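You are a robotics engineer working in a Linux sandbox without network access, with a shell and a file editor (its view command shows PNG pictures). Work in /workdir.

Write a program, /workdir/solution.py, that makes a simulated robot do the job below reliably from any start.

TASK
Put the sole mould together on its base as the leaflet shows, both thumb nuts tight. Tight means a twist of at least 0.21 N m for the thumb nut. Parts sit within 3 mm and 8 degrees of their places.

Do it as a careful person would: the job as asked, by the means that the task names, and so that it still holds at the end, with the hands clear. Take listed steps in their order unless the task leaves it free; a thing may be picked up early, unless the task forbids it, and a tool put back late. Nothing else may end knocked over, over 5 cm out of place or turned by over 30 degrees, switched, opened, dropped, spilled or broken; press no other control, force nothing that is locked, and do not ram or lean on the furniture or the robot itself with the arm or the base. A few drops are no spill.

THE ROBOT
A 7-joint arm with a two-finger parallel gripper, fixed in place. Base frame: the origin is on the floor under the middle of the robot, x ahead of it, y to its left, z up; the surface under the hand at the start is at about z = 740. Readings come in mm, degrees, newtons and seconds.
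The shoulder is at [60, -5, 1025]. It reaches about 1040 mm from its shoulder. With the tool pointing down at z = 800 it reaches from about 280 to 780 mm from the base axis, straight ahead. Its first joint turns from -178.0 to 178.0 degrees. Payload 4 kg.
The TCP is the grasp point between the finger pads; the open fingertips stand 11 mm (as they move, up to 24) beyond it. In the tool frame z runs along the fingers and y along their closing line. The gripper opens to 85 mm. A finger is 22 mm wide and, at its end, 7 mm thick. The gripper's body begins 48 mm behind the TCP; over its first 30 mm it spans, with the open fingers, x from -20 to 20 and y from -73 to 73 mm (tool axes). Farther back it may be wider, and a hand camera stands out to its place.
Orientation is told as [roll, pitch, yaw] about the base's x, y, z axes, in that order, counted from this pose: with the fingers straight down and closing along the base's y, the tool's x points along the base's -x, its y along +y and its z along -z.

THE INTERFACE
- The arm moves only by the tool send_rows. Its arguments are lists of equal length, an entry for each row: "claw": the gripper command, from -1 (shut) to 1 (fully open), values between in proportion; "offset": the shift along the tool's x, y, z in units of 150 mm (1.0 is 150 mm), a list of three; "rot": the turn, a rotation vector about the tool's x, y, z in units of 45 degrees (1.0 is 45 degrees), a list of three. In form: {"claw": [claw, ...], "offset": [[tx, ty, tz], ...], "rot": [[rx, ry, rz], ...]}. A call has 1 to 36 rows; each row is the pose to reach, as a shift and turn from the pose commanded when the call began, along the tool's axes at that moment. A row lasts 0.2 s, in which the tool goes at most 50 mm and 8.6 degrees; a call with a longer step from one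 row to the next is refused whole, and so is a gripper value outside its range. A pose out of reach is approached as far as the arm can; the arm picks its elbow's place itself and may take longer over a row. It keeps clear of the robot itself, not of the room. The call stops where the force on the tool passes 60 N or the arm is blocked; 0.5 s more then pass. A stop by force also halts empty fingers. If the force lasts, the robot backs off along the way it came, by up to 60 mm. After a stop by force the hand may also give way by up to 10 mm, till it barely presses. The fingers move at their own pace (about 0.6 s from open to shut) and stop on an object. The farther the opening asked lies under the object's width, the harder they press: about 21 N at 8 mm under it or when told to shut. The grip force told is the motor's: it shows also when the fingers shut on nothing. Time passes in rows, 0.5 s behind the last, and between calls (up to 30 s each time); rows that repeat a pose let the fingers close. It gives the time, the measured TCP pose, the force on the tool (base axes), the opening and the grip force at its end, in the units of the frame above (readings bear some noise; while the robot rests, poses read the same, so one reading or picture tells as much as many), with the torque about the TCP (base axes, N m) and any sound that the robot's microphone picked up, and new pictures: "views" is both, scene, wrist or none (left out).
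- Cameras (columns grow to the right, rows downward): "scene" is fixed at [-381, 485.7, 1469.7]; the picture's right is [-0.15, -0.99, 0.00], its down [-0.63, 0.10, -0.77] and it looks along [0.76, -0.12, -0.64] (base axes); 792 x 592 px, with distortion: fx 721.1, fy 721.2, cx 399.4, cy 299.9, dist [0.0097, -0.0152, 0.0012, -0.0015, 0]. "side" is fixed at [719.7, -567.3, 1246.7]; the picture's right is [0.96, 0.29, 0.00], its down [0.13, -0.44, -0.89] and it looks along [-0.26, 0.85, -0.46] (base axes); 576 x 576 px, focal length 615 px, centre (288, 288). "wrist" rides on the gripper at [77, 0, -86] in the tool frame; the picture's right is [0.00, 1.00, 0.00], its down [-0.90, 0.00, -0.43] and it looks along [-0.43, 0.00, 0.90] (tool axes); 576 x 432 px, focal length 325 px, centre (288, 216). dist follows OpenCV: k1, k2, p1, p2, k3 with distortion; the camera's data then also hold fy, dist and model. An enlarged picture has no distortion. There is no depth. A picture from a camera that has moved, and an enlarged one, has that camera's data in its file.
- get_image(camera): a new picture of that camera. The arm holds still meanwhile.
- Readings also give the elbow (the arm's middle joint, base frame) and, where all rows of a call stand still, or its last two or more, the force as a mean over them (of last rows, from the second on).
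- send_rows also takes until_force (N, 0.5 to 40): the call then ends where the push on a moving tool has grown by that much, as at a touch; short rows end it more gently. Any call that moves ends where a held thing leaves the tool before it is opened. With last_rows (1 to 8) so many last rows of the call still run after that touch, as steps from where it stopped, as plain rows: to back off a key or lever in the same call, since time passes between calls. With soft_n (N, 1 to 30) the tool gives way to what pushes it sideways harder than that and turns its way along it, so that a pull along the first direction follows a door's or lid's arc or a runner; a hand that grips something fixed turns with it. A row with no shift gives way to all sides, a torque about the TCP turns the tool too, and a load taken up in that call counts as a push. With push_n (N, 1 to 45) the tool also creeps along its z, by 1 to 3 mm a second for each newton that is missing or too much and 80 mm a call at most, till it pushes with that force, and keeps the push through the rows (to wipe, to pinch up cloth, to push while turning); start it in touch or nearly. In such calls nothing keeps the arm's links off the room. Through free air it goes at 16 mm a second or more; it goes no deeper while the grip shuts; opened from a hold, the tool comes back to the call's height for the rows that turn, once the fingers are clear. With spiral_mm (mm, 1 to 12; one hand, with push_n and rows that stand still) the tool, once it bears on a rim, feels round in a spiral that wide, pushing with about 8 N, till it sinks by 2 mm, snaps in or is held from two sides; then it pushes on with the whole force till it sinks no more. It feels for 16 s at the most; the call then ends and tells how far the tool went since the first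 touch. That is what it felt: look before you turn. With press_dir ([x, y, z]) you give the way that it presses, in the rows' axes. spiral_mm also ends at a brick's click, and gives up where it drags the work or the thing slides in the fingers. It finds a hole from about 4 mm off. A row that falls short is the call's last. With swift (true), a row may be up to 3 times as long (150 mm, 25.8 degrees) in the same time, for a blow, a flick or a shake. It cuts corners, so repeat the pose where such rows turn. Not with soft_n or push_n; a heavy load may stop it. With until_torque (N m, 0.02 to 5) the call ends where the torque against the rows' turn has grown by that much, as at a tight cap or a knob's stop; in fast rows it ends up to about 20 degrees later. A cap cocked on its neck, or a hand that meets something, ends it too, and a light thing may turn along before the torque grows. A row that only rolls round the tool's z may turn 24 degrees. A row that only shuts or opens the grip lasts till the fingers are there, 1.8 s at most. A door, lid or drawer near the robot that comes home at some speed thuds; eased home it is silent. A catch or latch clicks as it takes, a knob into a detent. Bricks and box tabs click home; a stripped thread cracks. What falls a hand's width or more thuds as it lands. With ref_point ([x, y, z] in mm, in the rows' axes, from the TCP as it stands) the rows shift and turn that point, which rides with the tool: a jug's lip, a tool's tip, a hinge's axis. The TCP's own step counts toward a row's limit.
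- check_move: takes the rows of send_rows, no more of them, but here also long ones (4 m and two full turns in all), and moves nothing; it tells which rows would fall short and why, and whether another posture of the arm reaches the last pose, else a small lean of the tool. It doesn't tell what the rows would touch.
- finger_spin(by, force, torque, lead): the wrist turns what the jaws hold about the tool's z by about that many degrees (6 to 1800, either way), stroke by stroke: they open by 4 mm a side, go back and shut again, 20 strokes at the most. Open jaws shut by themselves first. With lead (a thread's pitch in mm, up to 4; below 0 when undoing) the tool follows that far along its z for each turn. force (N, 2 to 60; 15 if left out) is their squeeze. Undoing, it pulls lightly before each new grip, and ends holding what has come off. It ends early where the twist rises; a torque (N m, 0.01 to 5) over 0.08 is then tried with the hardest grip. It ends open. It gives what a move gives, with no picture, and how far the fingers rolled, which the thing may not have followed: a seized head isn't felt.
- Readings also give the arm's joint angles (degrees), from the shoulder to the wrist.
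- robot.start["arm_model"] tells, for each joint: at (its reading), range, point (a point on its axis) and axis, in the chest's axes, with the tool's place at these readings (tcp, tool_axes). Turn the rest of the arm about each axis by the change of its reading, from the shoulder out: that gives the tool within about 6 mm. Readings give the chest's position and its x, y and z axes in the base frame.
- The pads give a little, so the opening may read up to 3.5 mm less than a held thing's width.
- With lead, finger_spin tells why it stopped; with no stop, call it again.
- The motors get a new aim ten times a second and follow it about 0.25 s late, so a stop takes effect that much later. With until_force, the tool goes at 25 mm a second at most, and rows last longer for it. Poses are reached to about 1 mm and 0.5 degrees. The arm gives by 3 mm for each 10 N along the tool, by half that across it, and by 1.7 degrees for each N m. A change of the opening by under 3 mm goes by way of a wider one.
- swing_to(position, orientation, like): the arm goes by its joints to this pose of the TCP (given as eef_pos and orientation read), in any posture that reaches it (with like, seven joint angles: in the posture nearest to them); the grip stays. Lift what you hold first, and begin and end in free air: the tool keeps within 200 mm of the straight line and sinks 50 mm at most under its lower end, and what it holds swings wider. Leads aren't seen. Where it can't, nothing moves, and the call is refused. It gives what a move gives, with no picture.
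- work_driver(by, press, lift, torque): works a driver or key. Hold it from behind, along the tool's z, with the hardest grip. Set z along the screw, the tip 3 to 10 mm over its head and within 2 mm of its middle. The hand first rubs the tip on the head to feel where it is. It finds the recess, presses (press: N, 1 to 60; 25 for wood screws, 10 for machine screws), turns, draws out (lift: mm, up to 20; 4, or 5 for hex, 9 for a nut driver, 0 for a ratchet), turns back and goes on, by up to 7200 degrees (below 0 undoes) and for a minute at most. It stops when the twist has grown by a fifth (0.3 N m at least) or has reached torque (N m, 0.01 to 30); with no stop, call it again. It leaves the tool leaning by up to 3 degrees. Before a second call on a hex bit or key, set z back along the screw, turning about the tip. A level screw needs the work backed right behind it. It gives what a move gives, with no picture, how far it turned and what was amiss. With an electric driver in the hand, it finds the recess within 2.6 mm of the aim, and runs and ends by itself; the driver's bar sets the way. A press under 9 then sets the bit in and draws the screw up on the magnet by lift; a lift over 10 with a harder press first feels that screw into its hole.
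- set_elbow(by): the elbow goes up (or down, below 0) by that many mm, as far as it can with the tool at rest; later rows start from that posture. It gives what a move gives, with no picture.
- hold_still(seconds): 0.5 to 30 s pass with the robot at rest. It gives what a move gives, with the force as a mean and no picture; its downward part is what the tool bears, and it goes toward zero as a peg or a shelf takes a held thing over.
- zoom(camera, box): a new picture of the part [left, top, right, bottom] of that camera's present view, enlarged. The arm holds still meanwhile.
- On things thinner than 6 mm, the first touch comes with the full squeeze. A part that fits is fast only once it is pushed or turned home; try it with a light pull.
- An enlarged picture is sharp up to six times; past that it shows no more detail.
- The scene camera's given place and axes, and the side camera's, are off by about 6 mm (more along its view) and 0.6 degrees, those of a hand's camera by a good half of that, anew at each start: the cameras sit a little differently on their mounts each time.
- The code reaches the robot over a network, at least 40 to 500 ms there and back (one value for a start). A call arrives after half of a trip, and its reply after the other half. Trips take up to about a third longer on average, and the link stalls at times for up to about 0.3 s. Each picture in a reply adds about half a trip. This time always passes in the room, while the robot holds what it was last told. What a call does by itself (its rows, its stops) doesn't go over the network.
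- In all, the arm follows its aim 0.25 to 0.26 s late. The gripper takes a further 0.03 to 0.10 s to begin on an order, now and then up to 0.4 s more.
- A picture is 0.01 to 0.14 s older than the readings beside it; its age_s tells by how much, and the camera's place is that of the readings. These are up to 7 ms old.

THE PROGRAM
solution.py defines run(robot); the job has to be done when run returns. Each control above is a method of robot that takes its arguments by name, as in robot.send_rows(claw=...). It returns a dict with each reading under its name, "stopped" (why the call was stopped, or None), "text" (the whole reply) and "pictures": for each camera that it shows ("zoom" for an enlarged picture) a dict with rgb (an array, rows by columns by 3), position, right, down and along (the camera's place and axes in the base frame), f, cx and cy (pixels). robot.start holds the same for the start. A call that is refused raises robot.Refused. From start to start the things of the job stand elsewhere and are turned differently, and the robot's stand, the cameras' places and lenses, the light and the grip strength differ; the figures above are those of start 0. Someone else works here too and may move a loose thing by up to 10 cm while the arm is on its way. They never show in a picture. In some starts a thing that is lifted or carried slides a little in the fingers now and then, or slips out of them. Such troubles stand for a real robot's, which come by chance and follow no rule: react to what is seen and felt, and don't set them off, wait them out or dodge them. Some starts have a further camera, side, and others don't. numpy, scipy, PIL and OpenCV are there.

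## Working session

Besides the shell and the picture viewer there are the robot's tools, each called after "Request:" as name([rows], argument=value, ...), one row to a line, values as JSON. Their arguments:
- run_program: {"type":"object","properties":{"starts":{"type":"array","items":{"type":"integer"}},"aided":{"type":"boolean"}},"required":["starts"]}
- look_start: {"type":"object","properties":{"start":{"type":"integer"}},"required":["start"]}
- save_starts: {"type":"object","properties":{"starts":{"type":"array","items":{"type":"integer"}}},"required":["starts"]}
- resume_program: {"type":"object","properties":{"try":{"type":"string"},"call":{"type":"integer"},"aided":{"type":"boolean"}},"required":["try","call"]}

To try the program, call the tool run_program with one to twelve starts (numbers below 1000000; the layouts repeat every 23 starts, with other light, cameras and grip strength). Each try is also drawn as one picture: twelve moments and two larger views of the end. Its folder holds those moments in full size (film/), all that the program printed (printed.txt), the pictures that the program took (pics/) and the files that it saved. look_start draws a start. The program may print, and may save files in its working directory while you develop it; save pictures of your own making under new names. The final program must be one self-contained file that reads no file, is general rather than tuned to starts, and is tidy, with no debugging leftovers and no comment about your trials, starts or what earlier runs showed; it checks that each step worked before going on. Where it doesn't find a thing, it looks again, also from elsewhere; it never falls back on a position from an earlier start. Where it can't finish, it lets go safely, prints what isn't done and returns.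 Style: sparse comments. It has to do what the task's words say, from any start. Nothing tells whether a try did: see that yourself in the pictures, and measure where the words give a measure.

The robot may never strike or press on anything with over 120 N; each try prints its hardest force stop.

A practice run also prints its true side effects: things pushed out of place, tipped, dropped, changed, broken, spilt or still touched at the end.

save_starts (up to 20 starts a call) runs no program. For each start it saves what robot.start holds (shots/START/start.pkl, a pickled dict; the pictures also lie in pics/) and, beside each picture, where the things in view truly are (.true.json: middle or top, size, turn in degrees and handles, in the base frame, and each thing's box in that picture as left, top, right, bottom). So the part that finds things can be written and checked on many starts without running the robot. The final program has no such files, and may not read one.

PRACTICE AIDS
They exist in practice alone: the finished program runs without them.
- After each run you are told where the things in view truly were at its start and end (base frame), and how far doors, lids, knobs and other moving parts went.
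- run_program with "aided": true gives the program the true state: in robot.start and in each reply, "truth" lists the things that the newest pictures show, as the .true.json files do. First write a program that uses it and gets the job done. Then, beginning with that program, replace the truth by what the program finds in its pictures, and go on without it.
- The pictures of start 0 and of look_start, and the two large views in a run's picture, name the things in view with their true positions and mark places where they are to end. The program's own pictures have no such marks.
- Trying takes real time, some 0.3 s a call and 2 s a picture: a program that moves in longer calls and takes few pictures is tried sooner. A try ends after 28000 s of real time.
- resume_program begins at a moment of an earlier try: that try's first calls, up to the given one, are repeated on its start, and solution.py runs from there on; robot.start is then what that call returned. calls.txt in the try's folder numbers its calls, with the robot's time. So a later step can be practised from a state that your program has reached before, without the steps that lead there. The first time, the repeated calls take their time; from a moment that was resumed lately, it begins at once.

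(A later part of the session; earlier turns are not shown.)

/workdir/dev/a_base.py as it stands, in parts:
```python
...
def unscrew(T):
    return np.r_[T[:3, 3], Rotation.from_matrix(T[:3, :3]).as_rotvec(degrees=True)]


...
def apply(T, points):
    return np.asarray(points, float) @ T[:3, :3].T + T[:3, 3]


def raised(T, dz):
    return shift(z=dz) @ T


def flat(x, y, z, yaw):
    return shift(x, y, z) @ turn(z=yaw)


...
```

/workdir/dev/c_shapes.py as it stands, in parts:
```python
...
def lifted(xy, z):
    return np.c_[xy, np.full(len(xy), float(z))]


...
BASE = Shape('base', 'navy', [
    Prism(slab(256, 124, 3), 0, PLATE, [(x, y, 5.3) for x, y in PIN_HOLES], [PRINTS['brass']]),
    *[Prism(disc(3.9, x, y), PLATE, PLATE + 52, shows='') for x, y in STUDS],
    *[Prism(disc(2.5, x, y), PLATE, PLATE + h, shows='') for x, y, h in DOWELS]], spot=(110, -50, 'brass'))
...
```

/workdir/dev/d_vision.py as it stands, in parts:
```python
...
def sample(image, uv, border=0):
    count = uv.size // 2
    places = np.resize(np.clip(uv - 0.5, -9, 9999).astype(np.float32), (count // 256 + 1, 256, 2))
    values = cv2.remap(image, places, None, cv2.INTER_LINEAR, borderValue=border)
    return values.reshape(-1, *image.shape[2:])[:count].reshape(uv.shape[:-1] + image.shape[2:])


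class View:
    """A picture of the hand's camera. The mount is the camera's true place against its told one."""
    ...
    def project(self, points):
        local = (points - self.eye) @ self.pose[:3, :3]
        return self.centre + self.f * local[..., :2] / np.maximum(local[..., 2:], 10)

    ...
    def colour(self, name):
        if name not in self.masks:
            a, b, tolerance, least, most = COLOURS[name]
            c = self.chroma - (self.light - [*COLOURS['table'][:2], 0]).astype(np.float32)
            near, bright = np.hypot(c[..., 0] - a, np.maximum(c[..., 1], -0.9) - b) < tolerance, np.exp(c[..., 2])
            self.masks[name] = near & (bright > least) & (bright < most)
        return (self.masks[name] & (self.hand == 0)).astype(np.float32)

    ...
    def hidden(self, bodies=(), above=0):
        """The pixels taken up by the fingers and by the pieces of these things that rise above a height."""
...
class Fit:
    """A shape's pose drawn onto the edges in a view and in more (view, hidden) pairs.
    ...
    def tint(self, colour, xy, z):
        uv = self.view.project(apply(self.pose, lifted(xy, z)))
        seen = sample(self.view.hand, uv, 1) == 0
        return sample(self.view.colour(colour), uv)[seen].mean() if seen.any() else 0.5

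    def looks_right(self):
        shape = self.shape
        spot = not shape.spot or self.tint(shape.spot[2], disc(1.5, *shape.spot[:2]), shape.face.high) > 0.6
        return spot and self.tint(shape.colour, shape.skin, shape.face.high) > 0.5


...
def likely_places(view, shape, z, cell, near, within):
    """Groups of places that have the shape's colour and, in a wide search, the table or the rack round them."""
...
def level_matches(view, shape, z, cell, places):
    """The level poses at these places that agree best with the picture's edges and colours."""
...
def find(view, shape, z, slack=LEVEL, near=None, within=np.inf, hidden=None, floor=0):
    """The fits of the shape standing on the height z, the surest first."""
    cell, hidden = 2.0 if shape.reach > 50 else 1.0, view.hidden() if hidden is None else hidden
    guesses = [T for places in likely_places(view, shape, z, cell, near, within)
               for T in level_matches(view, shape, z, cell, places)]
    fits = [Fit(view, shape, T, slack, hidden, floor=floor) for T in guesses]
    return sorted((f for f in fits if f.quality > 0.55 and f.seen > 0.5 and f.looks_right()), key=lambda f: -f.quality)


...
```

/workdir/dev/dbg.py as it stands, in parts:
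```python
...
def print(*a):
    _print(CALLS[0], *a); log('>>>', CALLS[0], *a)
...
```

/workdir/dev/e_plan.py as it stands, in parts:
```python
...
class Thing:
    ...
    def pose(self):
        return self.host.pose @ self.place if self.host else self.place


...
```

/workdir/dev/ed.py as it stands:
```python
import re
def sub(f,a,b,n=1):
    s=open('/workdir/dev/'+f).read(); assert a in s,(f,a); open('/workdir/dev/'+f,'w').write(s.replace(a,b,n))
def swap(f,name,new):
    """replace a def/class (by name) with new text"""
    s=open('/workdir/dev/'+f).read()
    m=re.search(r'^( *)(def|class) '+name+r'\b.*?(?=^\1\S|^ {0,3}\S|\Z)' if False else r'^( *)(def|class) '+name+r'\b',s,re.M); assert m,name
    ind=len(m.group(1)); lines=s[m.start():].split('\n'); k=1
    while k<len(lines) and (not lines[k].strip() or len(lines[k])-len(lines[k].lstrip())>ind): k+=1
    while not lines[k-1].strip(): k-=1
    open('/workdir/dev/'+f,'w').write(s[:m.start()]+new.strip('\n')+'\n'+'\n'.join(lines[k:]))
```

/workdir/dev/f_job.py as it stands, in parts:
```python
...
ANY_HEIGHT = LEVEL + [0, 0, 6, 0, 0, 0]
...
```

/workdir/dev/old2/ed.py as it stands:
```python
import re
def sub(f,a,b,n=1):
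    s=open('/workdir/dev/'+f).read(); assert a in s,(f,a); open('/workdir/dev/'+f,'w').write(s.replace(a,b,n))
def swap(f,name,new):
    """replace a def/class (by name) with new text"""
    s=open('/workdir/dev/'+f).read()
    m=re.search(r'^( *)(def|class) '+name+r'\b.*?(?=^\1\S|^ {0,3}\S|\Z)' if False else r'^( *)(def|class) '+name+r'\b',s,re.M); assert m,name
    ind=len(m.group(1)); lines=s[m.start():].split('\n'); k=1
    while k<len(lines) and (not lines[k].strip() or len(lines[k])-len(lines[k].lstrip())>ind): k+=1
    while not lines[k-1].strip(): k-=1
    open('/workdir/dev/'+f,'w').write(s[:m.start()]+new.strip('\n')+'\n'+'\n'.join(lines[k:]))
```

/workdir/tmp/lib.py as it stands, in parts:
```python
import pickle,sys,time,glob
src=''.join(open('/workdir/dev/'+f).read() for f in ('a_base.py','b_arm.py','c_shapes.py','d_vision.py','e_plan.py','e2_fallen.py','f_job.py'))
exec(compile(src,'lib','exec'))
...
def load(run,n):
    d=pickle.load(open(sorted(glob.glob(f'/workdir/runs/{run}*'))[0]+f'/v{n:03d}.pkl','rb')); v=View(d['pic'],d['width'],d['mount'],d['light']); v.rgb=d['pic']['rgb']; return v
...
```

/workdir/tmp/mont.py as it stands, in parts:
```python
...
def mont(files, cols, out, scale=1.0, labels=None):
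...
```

```bash
cd /workdir/runs; awk '/== 5 /{f=1} f' 026_start12/log.txt | cut -c1-170 | head -64; echo ======; awk '/== 5 /{f=1} f' 026_start7/log.txt | cut -c1-170 | grep -E 'ink|regrip|inspect|>>>|==|found' | head -60
```

```text
== 5 size plug 1151
305 plan    cost 0.39 w11.8 tilt 0 lean 0 open 27.8 
308 seen    v84 size plug [1.8 1.1 0. ] [370.3 335.4 739.8]
311 grip    err [0.3 0.3 0.3] [-0.  -0.1 -0.1] F [-0.7  0.4 -0.6] w 11.5 35.8 t 813.2
   DROP [339.9, 506.6, 861.5]
>>> 313 Trying again: the part slipped out of the fingers.
317 track   v85 base q1.00 u1.00 s0.72 [ 0.  -0.2  0.   0.  -0.   0. ]
317 placed  v85 size plug q0.57 u0.37 s1.00 [ 2.5  0.2 -0.5 -0.   0.9 -0. ]
323 found   v88 size plug 0.84 [343.4 491.6 782.4] 1
329 inspect v91 size plug 0.88 0.75 [343.3 491.9 782.4] [  0.1   0.5 100. ]
332 ink     0.3411006445215667
   admit size plug [343.3 491.9 782.4] slant 0 fallen True
332 regrip  size plug cost 1.2 left 0 w 11.8 open 29.8 pick tilt 0 roll 15 put tilt 0
336 grip    err [ 0.3  0.4 -1. ] [0.1 0.2 0.1] F [0.3 0.  0.3] w 11.9 35.6 t 871.0
336 setdown 0.0 6 [236.1 435.8 739.2] 470 90
    ! 338 send_rows stopped in row 1: the held thing left the tool; the commanded pose is now the measured one [] [235.5, 436.5, 850.6]
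>>> 338 Trying again: the part slipped out of the fingers.
346 found   v96 size plug 0.87 [238.2 445.1 745.8] 90
352 inspect v99 size plug 0.90 0.89 [238.2 444.9 746. ] [31.1 95.1  0. ]
   admit size plug [238.2 444.9 746. ] slant 90 fallen True
352 regrip  size plug cost 13.2 left 1 w 11.8 open 29.8 pick tilt 0 roll 4 put tilt 0
356 grip    err [-0.6  0.4 -0.1] [-0.3 -0.   0.2] F [0.3 0.2 0.2] w 11.6 35.8 t 924.9
356 setdown 0.8 6 [234.6 446.1 745.6] 479 -150
360 laid    err [-0.1 -0.4  0.4] [ 0.1 -0.1 -0. ] F [ 0.3 -0.8  1.2] w 11.6 36.4 t 943.6
370 inspect v102 size plug 0.90 0.89 [237.  437.1 745.9] [ 13.9 -99.    1.5]
   admit size plug [237.  437.1 745.9] slant 89 fallen True
370 regrip  size plug cost 13.2 left 1 w 11.8 open 29.8 pick tilt 1 roll 30 put tilt 0
374 grip    err [ 0.1  0.2 -0.1] [-0.1 -0.  -0. ] F [-0.2  0.2  0.6] w 11.6 35.8 t 973.3
374 setdown 0.6 6 [240.  445.4 745.6] 480 0
377 laid    err [-0.9 -0.2  0.3] [ 0.1 -0.2 -0.1] F [-0.2 -0.7  0.7] w 11.6 36.0 t 985.7
388 inspect v105 size plug 0.90 0.90 [235.  435.4 745.4] [37.4 92.7 -3. ]
   admit size plug [235.  435.4 745.4] slant 88 fallen True
388 regrip  size plug cost 13.3 left 1 w 11.8 open 29.8 pick tilt 2 roll -0 put tilt 0
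392 grip    err [ 0.2  0.3 -0.6] [ 0.  -0.2  0.2] F [-0.3  0.1  0.7] w 11.6 35.9 t 1019.4
392 setdown 0.6 6 [234.6 446.1 745.6] 479 30
395 laid    err [ 0.4 -0.1 -0.2] [-0.   0.1  0.1] F [0.1 0.7 1. ] w 11.6 35.5 t 1032.0
405 inspect v108 size plug 0.91 0.90 [236.3 436.5 745.9] [ 13.9 -98.9   4. ]
   admit size plug [236.3 436.5 745.9] slant 88 fallen True
405 regrip  size plug cost 13.3 left 1 w 11.8 open 29.8 pick tilt 2 roll 30 put tilt 0
409 grip    err [ 0.2  0.6 -0.1] [-0.1 -0.1 -0.1] F [ 0.8 -1.1 -0.2] w 11.4 35.4 t 1063.3
409 setdown 0.6 6 [234.6 446.1 745.6] 479 30
412 laid    err [ 0.  -0.3  0.5] [-0.1 -0.1 -0. ] F [-0.4  0.5  0.1] w 11.4 35.5 t 1075.7
422 inspect v111 size plug 0.92 0.91 [236.5 436.  745.6] [ 13.9 -99.    3. ]
   admit size plug [236.5 436.  745.6] slant 88 fallen True
422 regrip  size plug cost 13.3 left 1 w 11.8 open 29.8 pick tilt 2 roll 30 put tilt 0
426 grip    err [ 0.2 -0.5 -0.2] [ 0.  -0.1  0.1] F [0.2 0.  0.1] w 11.6 35.6 t 1106.7
426 setdown 0.6 6 [240.  445.4 745.6] 480 0
429 laid    err [-0.3 -0.   0.4] [ 0.1 -0.  -0.1] F [ 0.7  0.5 -0.1] w 11.6 35.8 t 1119.8
439 inspect v114 size plug 0.91 0.91 [235.5 435.2 745.6] [37.5 92.7 -0.2]
   admit size plug [235.5 435.2 745.6] slant 90 fallen True
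439 regrip  size plug cost 13.2 left 1 w 11.8 open 29.8 pick tilt 0 roll -0 put tilt 0
443 grip    err [-0.3 -0.2 -0. ] [ 0.1 -0.3  0. ] F [-0.4 -0.1 -0.2] w 11.6 35.5 t 1151.2
443 setdown 0.8 6 [227.9 429.4 745.6] 461 150
447 laid    err [-0.1 -0.2 -0.2] [-0.1 -0.  -0.2] F [ 0.2 -1.   0.3] w 11.6 35.4 t 1169.2
459 inspect v117 size plug 0.92 0.91 [235.6 435.5 745.6] [78.8 61.6 -2.1]
   admit size plug [235.6 435.5 745.6] slant 91 fallen True
459 regrip  size plug cost 13.2 left 1 w 11.8 open 29.8 pick tilt 1 roll -30 put tilt 0
463 grip    err [-0.2 -0.  -0.3] [0.  0.1 0.1] F [ 0.7 -0.3 -0.3] w 11.8 35.8 t 1208.4
463 setdown 0.6 6 [227.9 429.4 745.6] 461 -30
466 laid    err [ 0.4 -0.2 -0.1] [-0.1  0.   0. ] F [1.  0.  1.1] w 11.8 36.0 t 1220.0
476 inspect v120 size plug 0.91 0.91 [236.3 435.9 745.4] [78.8 61.6  1.2]
   admit size plug [236.3 435.9 745.4] slant 89 fallen True
476 regrip  size plug cost 13.2 left 1 w 11.8 open 29.8 pick tilt 1 roll -30 put tilt 0
480 grip    err [ 0.7  0.3 -0.2] [-0.   0.   0.1] F [ 0.  -0.3 -0.5] w 11.8 35.1 t 1251.1
======
== 5 size plug 896
>>> 258 Trying again: the part slipped out of the fingers.
266 found   v63 size plug 0.92 [270.1 479.6 766. ] 90
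272 inspect v66 size plug 0.92 0.92 [270.  479.4 766. ] [32.7 94.5 -0. ]
272 regrip  size plug cost 14.2 left 1 w 11.8 open 29.8 pick tilt 5 roll 5 put tilt 5
289 inspect v69 size plug 0.93 0.92 [442.4 368.7 746.1] [97.  24.2 -3.1]
289 regrip  size plug cost 13.3 left 1 w 11.8 open 29.8 pick tilt 2 roll -30 put tilt 0
310 inspect v72 size plug 0.92 0.92 [440.9 368.6 745.9] [97.  24.2 -0.8]
310 regrip  size plug cost 13.2 left 1 w 11.8 open 29.8 pick tilt 0 roll -30 put tilt 0
327 inspect v75 size plug 0.94 0.93 [441.7 368.9 746.1] [-27.6 -96.1  -0.5]
327 regrip  size plug cost 13.2 left 1 w 11.8 open 29.8 pick tilt 0 roll 30 put tilt 0
344 inspect v78 size plug 0.91 0.92 [441.8 367.2 745.9] [97.  24.2 -2.5]
344 regrip  size plug cost 13.2 left 1 w 11.8 open 29.8 pick tilt 1 roll -30 put tilt 0
361 inspect v81 size plug 0.92 0.92 [441.2 368.9 745.9] [-96.8 -24.1  -6.2]
361 regrip  size plug cost 13.3 left 1 w 11.8 open 29.8 pick tilt 4 roll -30 put tilt 0
378 inspect v84 size plug 0.92 0.93 [441.3 367.2 746. ] [27.5 96.1 -3.3]
378 regrip  size plug cost 13.3 left 1 w 11.8 open 29.8 pick tilt 2 roll 30 put tilt 0
395 inspect v87 size plug 0.93 0.93 [442.1 368.2 745.8] [-96.8 -24.1  -6.2]
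395 regrip  size plug cost 13.3 left 1 w 11.8 open 29.8 pick tilt 4 roll -30 put tilt 0
412 inspect v90 size plug 0.93 0.93 [440.7 368.2 746.2] [-27.6 -96.1   1.7]
>>> 412 Trying again: no grip takes the size plug to its seat.
413 regrip  size plug cost 12.9 left 0 w 11.8 open 19.8 pick tilt 37 roll -154 put tilt 55
428 ink     0.3668316831683168
== 6 guide pin 1489
== 7 guide pin 1574
>>> 478 Trying again: the part slipped out of the fingers.
487 found   v102 guide pin 0.52 [352.7 445.3 760.6] 90 0.52 [376.7 445.4 760.8] 90 0.36 [322.2 512.6 772.7] 92 0.29 [457.6 479.9 785.4] 19
493 inspect v105 guide pin 0.48 0.49 [352.1 445.6 760.4] [100.    0.7   0. ]
500 inspect v108 guide pin 0.53 0.53 0.47 0.39 [378.7 445.4 760.7] [-100.     0.7   -0. ]
== 8 guide pin 1767
== 9 guide pin 1822
>>> 554 Trying again: the part slipped out of the fingers.
562 found   v124 guide pin
== 10 blue side frame 1944
== 11 red side frame 2088
== 12 lid 2169
== 13 sprue bush 2264
== 14 washer 2323
>>> 689 Trying again: the part slipped out of the fingers.
697 found   v150 washer 1.00 [444.8 365.3 742.4] 2
703 inspect v153 washer 1.00 0.95 [445.  365.2 742. ] [ -0.1  -1.  100. ]
== 15 washer 2453
== 16 thumb nut 2543
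>>> 744 Trying again: the part slipped out of the fingers.
752 found   v163 thumb nut 0.76 [131.4 464.4 749. ] 179 0.00 [234.1 637.  754.2] 179
759 inspect v166 thumb nut 0.69 0.51 0.69 0.43 0.17 [131.1 464.  748.5] [  -1.1    0.5 -100. ]
759 regrip  thumb nut cost 18.2 left 1 w 28 open 46 pick tilt 54 roll -113 put tilt 35
780 inspect v169 thumb nut 0.93 0.70 [153.8 526.3 752.2] [ 98.5 -17.4  -1.2]
780 regrip  thumb nut cost 13.4 left 1 w 28 open 46 pick tilt 1 roll 90 put tilt 0
797 inspect v172 thumb nut 0.85 0.72 [152.1 522.3 752.1] [-17.4 -98.5   0.4]
797 regrip  thumb nut cost 13.4 left 1 w 28 open 46 pick tilt 0 roll 0 put tilt 0
814 inspect v175 thumb nut 0.86 0.72 [152.9 522.1 752.3] [-17.4 -98.5  -0.5]
814 regrip  thumb nut cost 13.4 left 1 w 28 open 46 pick tilt 0 roll 0 put tilt 0
831 inspect v178 thumb nut 0.89 0.71 [151.5 522.  753. ] [-98.5  17.4  -1. ]
831 regrip  thumb nut cost 5.5 left 0 w 28 open 46 pick tilt 36 roll 88 put tilt 55
== 17 thumb nut 3561
>>> 960 Trying again: the part slipped out of the fingers.
968 found   v195 thumb nut 0.88 [318.7 588.  747.3] 1
974 inspect v198 thumb nut 0.92 0.34 [318.5 587.9 747.9] [ -0.2   0.4 100. ]
>>> 1113 CAP cap
```

```bash
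cd /workdir/runs; tail -22 026_start5/log.txt | cut -c1-150 | head -12; grep -A6 '150 Trying' 026_start9/log.txt | cut -c1-150; head -8 026_start12/log.txt| cut -c1-150; cd ../tmp; cat > w2.py <<'E'
from lib import *
import os
n5=len(glob.glob('/workdir/runs/026_start5/v*.pkl')); n9=len(glob.glob('/workdir/runs/026_start9/v*.pkl'))
ims=[load('026_start5',n5-2).rgb[...,::-1],load('026_start9',n9-2).rgb[...,::-1],load('026_start9',n9-1).rgb[...,::-1]]+[load('026_start12',n).rgb[...,::-1] for n in range(0,9)]
mont(ims,4,'a.png',0.6)
E
OMP_NUM_THREADS=1 python3 w2.py
```

```text
>>> 88 Trying again: the toe insert is out of reach.
 89 plan    cost 100.79 w34.2 tilt 0 lean 0 open 50.2 RELAY
>>> 89 Trying again: the toe insert is out of reach.
 90 plan    cost 100.79 w34.2 tilt 0 lean 0 open 50.2 RELAY
>>> 90 Trying again: the toe insert is out of reach.
 91 plan    cost 100.79 w34.2 tilt 0 lean 0 open 50.2 RELAY
>>> 91 Trying again: the toe insert is out of reach.
 92 plan    cost 100.79 w34.2 tilt 0 lean 0 open 50.2 RELAY
>>> 92 Trying again: the toe insert is out of reach.
 93 plan    cost 100.79 w34.2 tilt 0 lean 0 open 50.2 RELAY
>>> 93 Trying again: the toe insert is out of reach.
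 94 plan    cost 100.79 w34.2 tilt 0 lean 0 open 50.2 RELAY
>>> 150 Trying again: the part slipped out of the fingers.
158 found   v43 toe insert 1.00 [381.3 406.6 745.3] 180
164 inspect v46 toe insert 1.00 0.41 0.08 0.07 [381.1 406.4 745.3] [   0.     0.2 -100. ]
   admit toe insert [381.1 406.4 745.3] slant 180 fallen True
>>> 164 Trying again: the fallen toe insert is out of reach.
171 found   v49 toe insert 0.99 [381.2 406.3 746.3] 179
177 inspect v52 toe insert 1.00 0.34 0.03 0.10 [381.4 406.3 745.7] [   1.7    0.4 -100. ]
drops at [2, 5, 7, 12, 15, 17]
>>> 22 Looking again: the base is not in sight.
>>> 54 Looking again: the base is not seen clearly.
 86 stock   v40 missing []
== 0 waist insert 291
 86 plan    cost 0.40 w36 tilt 0 lean 0 open 52 
 88 seen    v40 waist insert [0.7 0.7 0. ] [265.6 318.9 739.8]
 91 grip    err [ 0.6 -0.2  0.7] [ 0.2 -0.1  0.1] F [-0.5  0.   1. ] w 36.8 36.1 t 214.4
```

View /workdir/tmp/a.png

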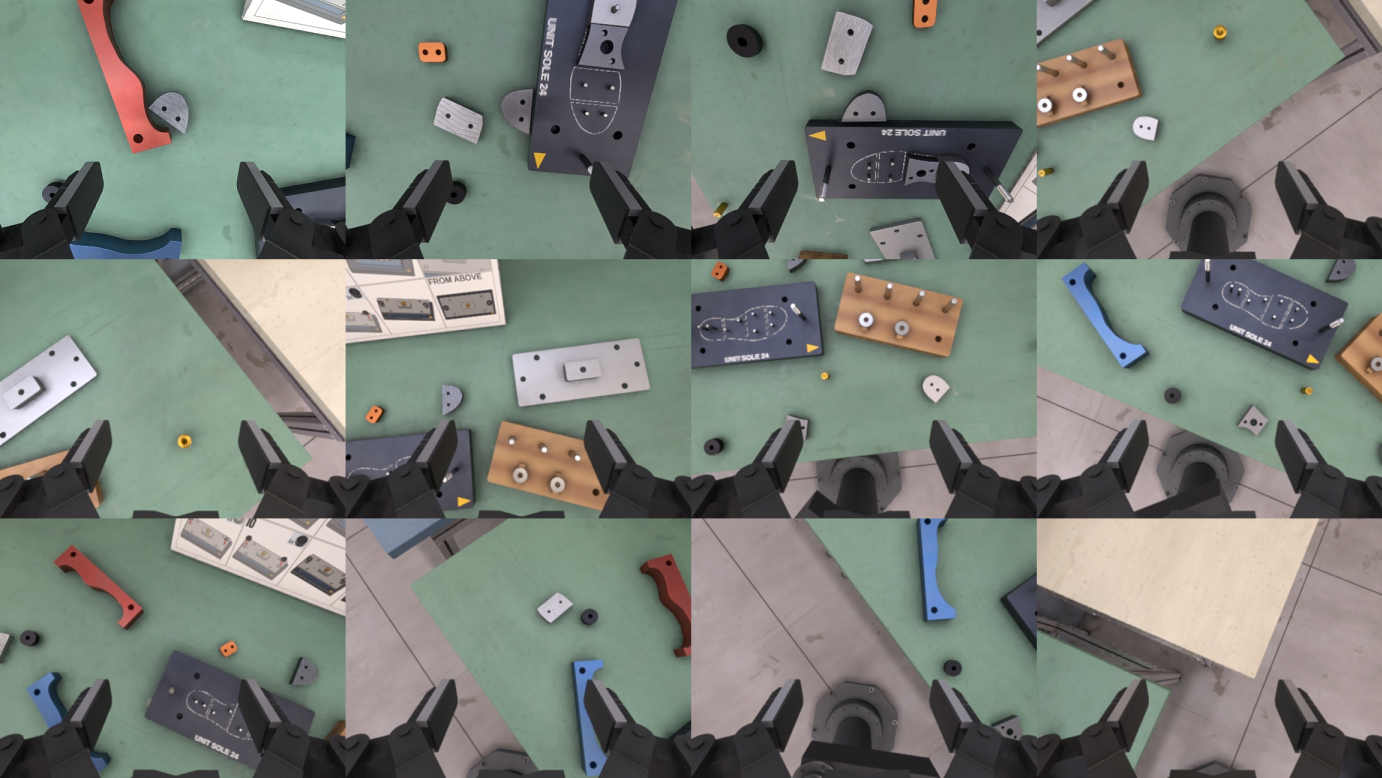

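```bash
cd /workdir/tmp; cat > w2.py <<'E'
from lib import *
ims=[]
for n in (3,4,5):
    v=load('026_start12',n); hid=v.hidden()
    P=likely_places(v,BASE,740,2.0,None,np.inf); print(n,[len(p) for p in P])
    for pl in P:
        for T in level_matches(v,BASE,740,2.0,pl):
            f=Fit(v,BASE,T,ANY_HEIGHT,hid); print('  ',unscrew(T)[[0,1,5]],unscrew(f.pose),round(f.quality,2),round(f.seen,2),f.looks_right(),f.tint('navy',BASE.skin,20))
    ims.append(v.rgb[...,::-1]); ims.append((v.colour('navy')[...,None].repeat(3,2)*255).astype(np.uint8))
    uv=v.project(apply(flat(352,497,740,-46),lifted(BASE.skin,20))); c=sample(v.chroma,uv,np.nan); c=c[np.isfinite(c).all(1)&(c[:,2]>0)]; print(np.percentile(c-(v.light-[-.19,-.13,0]),[10,50,90],axis=0))
mont(ims,2,'a.png',0.7)
E
OMP_NUM_THREADS=1 python3 w2.py
```

```text
3 [52, 1453]
   [354.48 486.95 134.4 ] [354.35 487.28 739.72  -0.     0.   134.27] 0.29 0.71 False 0.9545848
   [354.48 486.95 -45.18] [354.37 487.29 739.66  -0.    -0.   -45.69] 0.28 0.85 True 0.9546356
[[-0.08  0.02 -0.65]
 [-0.06  0.16 -0.49]
 [-0.02  0.2  -0.17]]
4 [1670]
   [349.02 493.21 -45.18] [351.02 494.71 735.42   0.    -0.   -44.45] 0.39 0.91 True 0.9430413
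   [349.02 493.21 134.4 ] [343.47 493.8  746.27  -0.     0.   134.16] 0.23 0.76 False 0.8282113
[[-0.07  0.02 -0.74]
 [-0.06  0.17 -0.54]
 [-0.02  0.19 -0.26]]
5 [1000]
   [353.45 499.04 -47.02] [355.03 497.03 732.58  -0.    -0.   -46.03] 0.98 0.54 False 0.9450588
   [353.45 499.04 132.56] [355.03 497.03 732.55  -0.     0.   133.98] 0.65 0.67 False 0.9450081
[[-0.05 -0.02 -1.14]
 [-0.01  0.08 -0.64]
 [ 0.02  0.13 -0.3 ]]
```

View /workdir/tmp/a.png

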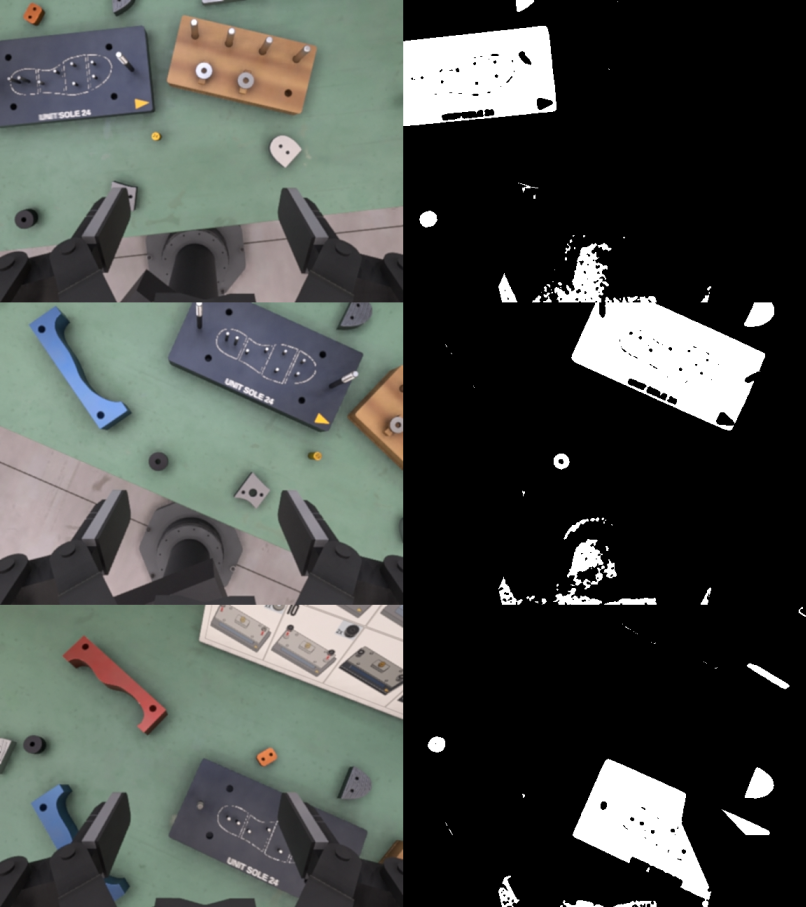

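```bash
cd /workdir/dev; cat > /tmp/x.py <<'E'
from ed import *
sub('d_vision.py','''    fits = [Fit(view, shape, T, slack, hidden, floor=floor) for T in guesses]
''','''    if slack[2] > 1:
        guesses = [max((Fit(view, shape, raised(T, dz), slack, hidden, 6) for dz in (-8, 0, 8)), key=lambda f: f.quality).pose for T in guesses]
    fits = [Fit(view, shape, T, slack, hidden, floor=floor) for T in guesses]
''')
E
PYTHONPATH=. python3 /tmp/x.py; cd ../tmp; cat > w4.py <<'E'
from lib import *
import os
for run in sys.argv[1:]:
    out=[]
    for n in range(0,16):
        d=pickle.load(open(f'/workdir/runs/{run}/v{n:03d}.pkl','rb'))
        if not np.allclose(d['mount'],np.eye(4)): break
        v=View(d['pic'],d['width'],np.eye(4),d['light'])
        f=find(v,BASE,740,ANY_HEIGHT)
        out.append(f'{f[0].quality:.2f}/{f[0].pose[2,3]-740:.0f}' if f else '-')
    print(run,*out,flush=True)
E
export OMP_NUM_THREADS=1; cd ../runs; R=$(ls -d 021_* 022_* 026_* 018_*); cd ../tmp; (python3 w4.py $(echo "$R" | awk 'NR%2') > o1.txt &  python3 w4.py $(echo "$R" | awk 'NR%2==0') > o2.txt; wait); cat o1.txt o2.txt
```

```text
018_start1 - - - - 0.90/-5 - - - - - - 0.99/-6 0.91/-6 0.94/-6 0.97/-6
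018_start2 - 0.95/1 - - - - - - - - 0.99/-0 0.98/0 0.93/-0 0.98/0 0.88/-0
021_start0 0.91/4 - - 0.72/5 - - - - - - - 0.99/5 0.94/4 0.98/5 0.98/5
021_start10 - - - - 0.95/-2 0.92/-1 - - - - 0.96/1 0.98/-1 0.97/-0 0.99/0 0.98/-0
021_start12 - - - 0.88/-11 0.89/-8 - - - - - 0.98/-8 0.94/-8 0.75/-8 - 0.85/-8
021_start3 - - 0.96/6 - - - - - 0.98/5 0.97/6 - 0.98/6 0.96/6
021_start6 - - 0.96/1 - - - - - - - 0.99/3 0.97/2 0.92/2 0.97/1 0.92/2
021_start8 - - 0.92/-1 0.88/-2 - - - - - - 0.80/-2 0.96/-2 0.96/-2 0.98/-2 0.97/-2
022_start14 0.89/6 - - 0.83/6 - - - - - - - 0.98/6 0.95/6 0.98/6 0.98/6
022_start17 0.97/3 - - - - 0.91/2 - - - - 0.97/3 0.97/3 0.87/4 0.98/3 0.92/3
026_start12 - - - 0.88/-10 0.89/-8 - - - - - - - - 0.87/-10 0.88/-8 -
026_start7 - - - - 0.96/-0 0.89/-2 - - 0.97/-2 0.98/-1 0.98/-2 0.97/-1 0.98/-1
018_start19 - 0.97/-2 - - - - - - - - 0.98/-4 0.99/-2 0.98/-4 - 0.99/-3
018_start4 - - - - - - 0.95/-7 0.88/-7 0.87/-7 - 0.92/-5 0.97/-7 0.97/-5 0.97/-6 0.96/-5
021_start1 - - - - 0.90/-5 - - - - - - 0.98/-6 0.90/-6 0.94/-6 0.98/-6
021_start11 0.85/-1 0.83/0 - - - - - 0.96/-1 - - 0.95/-1 0.98/-0 0.98/-2 0.98/-0 0.99/-1
021_start13 - 0.93/2 - - 0.86/-1 - - - - - 0.92/-1 0.97/-1 0.99/-1 0.96/-1 0.95/-1
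021_start5 0.89/-3 - 0.87/-1 0.89/-2 - - - - - - 0.97/-1 0.98/-1 0.97/-1 0.98/-1 0.98/-1
021_start7 - - - - 0.97/-1 0.89/-2 - - 0.98/-2 0.97/-1 0.97/-2 0.96/-2 0.98/-1
021_start9 0.96/2 - - 0.75/2 - - - - - - - - 0.95/2 0.99/3 0.98/2 0.97/2
022_start16 0.91/-0 - - - - - - 0.91/-1 - - 0.96/-0 0.98/-0 0.96/0 0.96/-0 0.92/-0
022_start18 - 0.94/2 - - - - - - - - 0.97/1 0.98/2 - 0.98/2 0.93/2
026_start5 0.90/-3 - 0.86/-1 0.88/-2 - - - - - - 0.96/-1 0.98/-1 0.97/-1 0.98/-1 0.99/-1
026_start9 0.96/2 - - 0.75/2 - - - - - - - - 0.94/2 0.98/3 0.98/2 0.98/3
```

```bash
cd /workdir/runs; awk '/== 16 /{f=1} f' 026_start7/log.txt | grep -E 'nut  |twists|stroke|turned|==|!|down' | cut -c1-190 | awk '{ if ($2=="turned") {print $1,$2,$(NF-8),$(NF-7),$(NF-6),$(NF-5),$(NF-4),$(NF-3),$(NF-2),$(NF-1),$NF} else print }' | grep -v setdown | tail -75 | cut -c1-150; awk '/== 7 /{f=1} /== 10 /{f=0} f' 026_start7/log.txt | grep -E 'DROP|seen|found|inspect' | cut -c1-150
```

```text
== 16 thumb nut 2543
    ! 744 send_rows stopped in row 8: the held thing left the tool; the commanded pose is now the measured one [] [189.2, 503.4, 852.1]
857 down    err [0.9 0.1 9. ] [-0.1  0.1  0.1] F [ 0.1  0.6 -1.4] w 26.1 41.9 t 1935.4 [0. 0.]
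859 down    err [ 0.8 -0.4  1.5] [-0.1  0.2  0.1] F [ 2.4 -1.4  0.3] w 26.1 41.5 t 1939.5 [0. 0.]
865 stroke  1.0 180 0.0 81.85620682646879
869 nut     v182 thumb nut q0.93 u0.91 s0.81 [  0.4   0.1   1.5   0.    0.  -59.9]
873 turned 41.8 t 1967.0 [-0.04, -0.02, 0.02] [32.9, -27.7, -76.7]
878 nut     v183 thumb nut q0.89 u0.91 s0.81 [  0.1   0.1  -1.    0.    0.  -59.9]
882 turned 42.1 t 1984.6 [0.01, -0.01, 0.04] [30.2, -25.6, -78.3]
887 nut     v184 thumb nut q0.84 u0.88 s0.81 [  0.2   0.2  -0.5   0.    0.  -59.9]
891 turned 42.2 t 2001.8 [-0.01, 0.0, 0.02] [32.6, -27.9, -76.7]
896 nut     v185 thumb nut q0.90 u0.88 s0.81 [  0.1   0.1  -0.6   0.    0.  -59.9]
900 turned 41.7 t 2019.9 [-0.01, -0.01, -0.01] [35.7, -30.6, -74.7]
905 nut     v186 thumb nut q0.93 u0.91 s0.81 [ -0.    0.1  -0.3   0.    0.  -59.9]
909 turned 41.7 t 2037.2 [0.01, -0.03, -0.03] [36.3, -30.7, -74.5]
914 nut     v187 thumb nut q0.92 u0.87 s0.81 [  0.2   0.   -1.1   0.    0.  -59.9]
918 turned 42.1 t 2056.1 [-0.06, 0.02, -0.01] [33.2, -28.5, -76.1]
923 nut     v188 thumb nut q0.90 u0.87 s0.81 [  0.2   0.1  -0.5   0.    0.  -59.9]
927 turned 41.3 t 2074.9 [0.02, 0.02, 0.0] [30.8, -26.6, -77.6]
932 nut     v189 thumb nut q0.93 u0.86 s0.81 [  0.1   0.   -0.6   0.    0.  -59.9]
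936 turned 41.8 t 2092.4 [-0.02, 0.01, 0.0] [35.6, -30.3, -74.9]
941 nut     v190 thumb nut q0.93 u0.86 s0.81 [  0.1   0.   -0.4   0.    0.  -59.9]
945 turned 41.5 t 2109.8 [0.02, -0.05, 0.02] [32.5, -28.0, -76.5]
950 nut     v191 thumb nut q0.93 u0.89 s0.81 [  0.1  -0.   -0.7   0.    0.  -59.9]
== 17 thumb nut 3561
985 down    err [ 0.5 -0.1  1.9] [-0.1  0.3  0.2] F [ 0.4 -0.3  0.2] w 25.8 41.4 t 2195.3 [0. 0.]
991 stroke  1.0 180 0.0 84.1896241207055
995 nut     v202 thumb nut q0.90 u0.90 s0.81 [  0.3   0.1   1.3   0.    0.  -45. ]
999 turned 41.5 t 2222.1 [-0.02, 0.01, 0.01] [25.1, -22.4, -84.0]
1004 nut     v203 thumb nut q0.95 u0.94 s0.81 [  0.3   0.   -0.7   0.    0.  -45. ]
1008 turned 41.8 t 2239.4 [-0.02, 0.02, 0.03] [21.8, -19.4, -85.6]
1013 nut     v204 thumb nut q0.89 u0.90 s0.81 [  0.4   0.1  -0.4   0.    0.  -45. ]
1017 turned 41.6 t 2256.8 [-0.04, -0.05, 0.04] [24.7, -22.0, -84.2]
1022 nut     v205 thumb nut q0.89 u0.87 s0.81 [  0.4   0.   -0.9   0.    0.  -45. ]
1026 turned 41.6 t 2273.9 [0.03, -0.02, 0.01] [22.4, -19.9, -85.0]
1031 nut     v206 thumb nut q0.88 u0.85 s0.81 [  0.3   0.   -0.7   0.    0.  -45. ]
1035 turned 41.2 t 2291.0 [-0.04, 0.02, 0.02] [20.1, -18.0, -86.1]
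1040 nut     v207 thumb nut q0.91 u0.87 s0.81 [  0.3  -0.1  -0.3   0.    0.  -45. ]
1044 turned 41.5 t 2308.5 [0.01, -0.01, -0.02] [25.4, -22.7, -83.7]
1049 nut     v208 thumb nut q0.89 u0.83 s0.81 [  0.4  -0.   -0.6   0.    0.  -45. ]
1053 turned 41.8 t 2326.1 [0.01, 0.01, 0.04] [29.7, -26.5, -82.0]
1058 nut     v209 thumb nut q0.89 u0.87 s0.81 [  0.2   0.   -0.7   0.    0.  -45. ]
1062 turned 41.8 t 2343.4 [-0.07, 0.03, -0.02] [20.8, -18.8, -85.9]
1067 nut     v210 thumb nut q0.89 u0.86 s0.81 [  0.3  -0.   -0.4   0.    0.  -45. ]
1071 turned 41.6 t 2360.9 [0.02, 0.04, -0.03] [23.4, -21.1, -84.8]
1076 nut     v211 thumb nut q0.89 u0.87 s0.81 [  0.4  -0.1  -0.8   0.    0.  -45. ]
1080 turned 41.9 t 2378.1 [0.03, 0.07, 0.0] [22.6, -20.2, -85.2]
1085 nut     v212 thumb nut q0.78 u0.83 s0.81 [  0.4   0.1  -1.    0.    0.  -45. ]
1089 turned 42.0 t 2395.3 [-0.01, -0.01, 0.03] [23.4, -21.1, -84.4]
1094 nut     v213 thumb nut q0.90 u0.86 s0.81 [  0.4  -0.   -0.4   0.    0.  -45. ]
1098 turned 41.8 t 2412.6 [-0.08, -0.02, 0.07] [25.0, -22.6, -83.4]
1103 nut     v214 thumb nut q0.86 u0.87 s0.81 [  0.2   0.1  -0.4   0.    0.  -45. ]
    ! 1106 send_rows stopped in row 4: the torque grew by the amount asked; the commanded pose is now the measured one [] [468.2, 501.5, 823.2]
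1106 turned 42.3 t 2425.7 [-0.09, -0.06, -0.07] [-8.0, 7.3, 59.8]
1109 nut     v215 thumb nut q0.86 u0.89 s0.81 [  0.3   0.   -0.3   0.    0.  -45. ]
474 seen    v99 guide pin [-0.5 -1.2 -5.6] [607.7 424.7 743.6]
487 found   v102 guide pin 0.52 [352.7 445.3 760.6] 90 0.52 [376.7 445.4 760.8] 90 0.36 [322.2 512.6 772.7] 92 0.29 [457.6 479.9 785.4] 19
493 inspect v105 guide pin 0.48 0.49 [352.1 445.6 760.4] [100.    0.7   0. ]
500 inspect v108 guide pin 0.53 0.53 0.47 0.39 [378.7 445.4 760.7] [-100.     0.7   -0. ]
515 seen    v115 guide pin [ 0.4 -0.1  0. ] [464.9 475.4 759.6]
532 seen    v118 guide pin [-0.  -0.9 -5.6] [657.5 416.8 743.6]
549 seen    v121 guide pin [-0.3 -0.7 -5.6] [706.7 408.8 743.6]
   DROP [600.4, 456.4, 880.7]
562 found   v124 guide pin
570 seen    v128 guide pin [0.5 0.5 0. ] [641.8 439.3 759.6]
```

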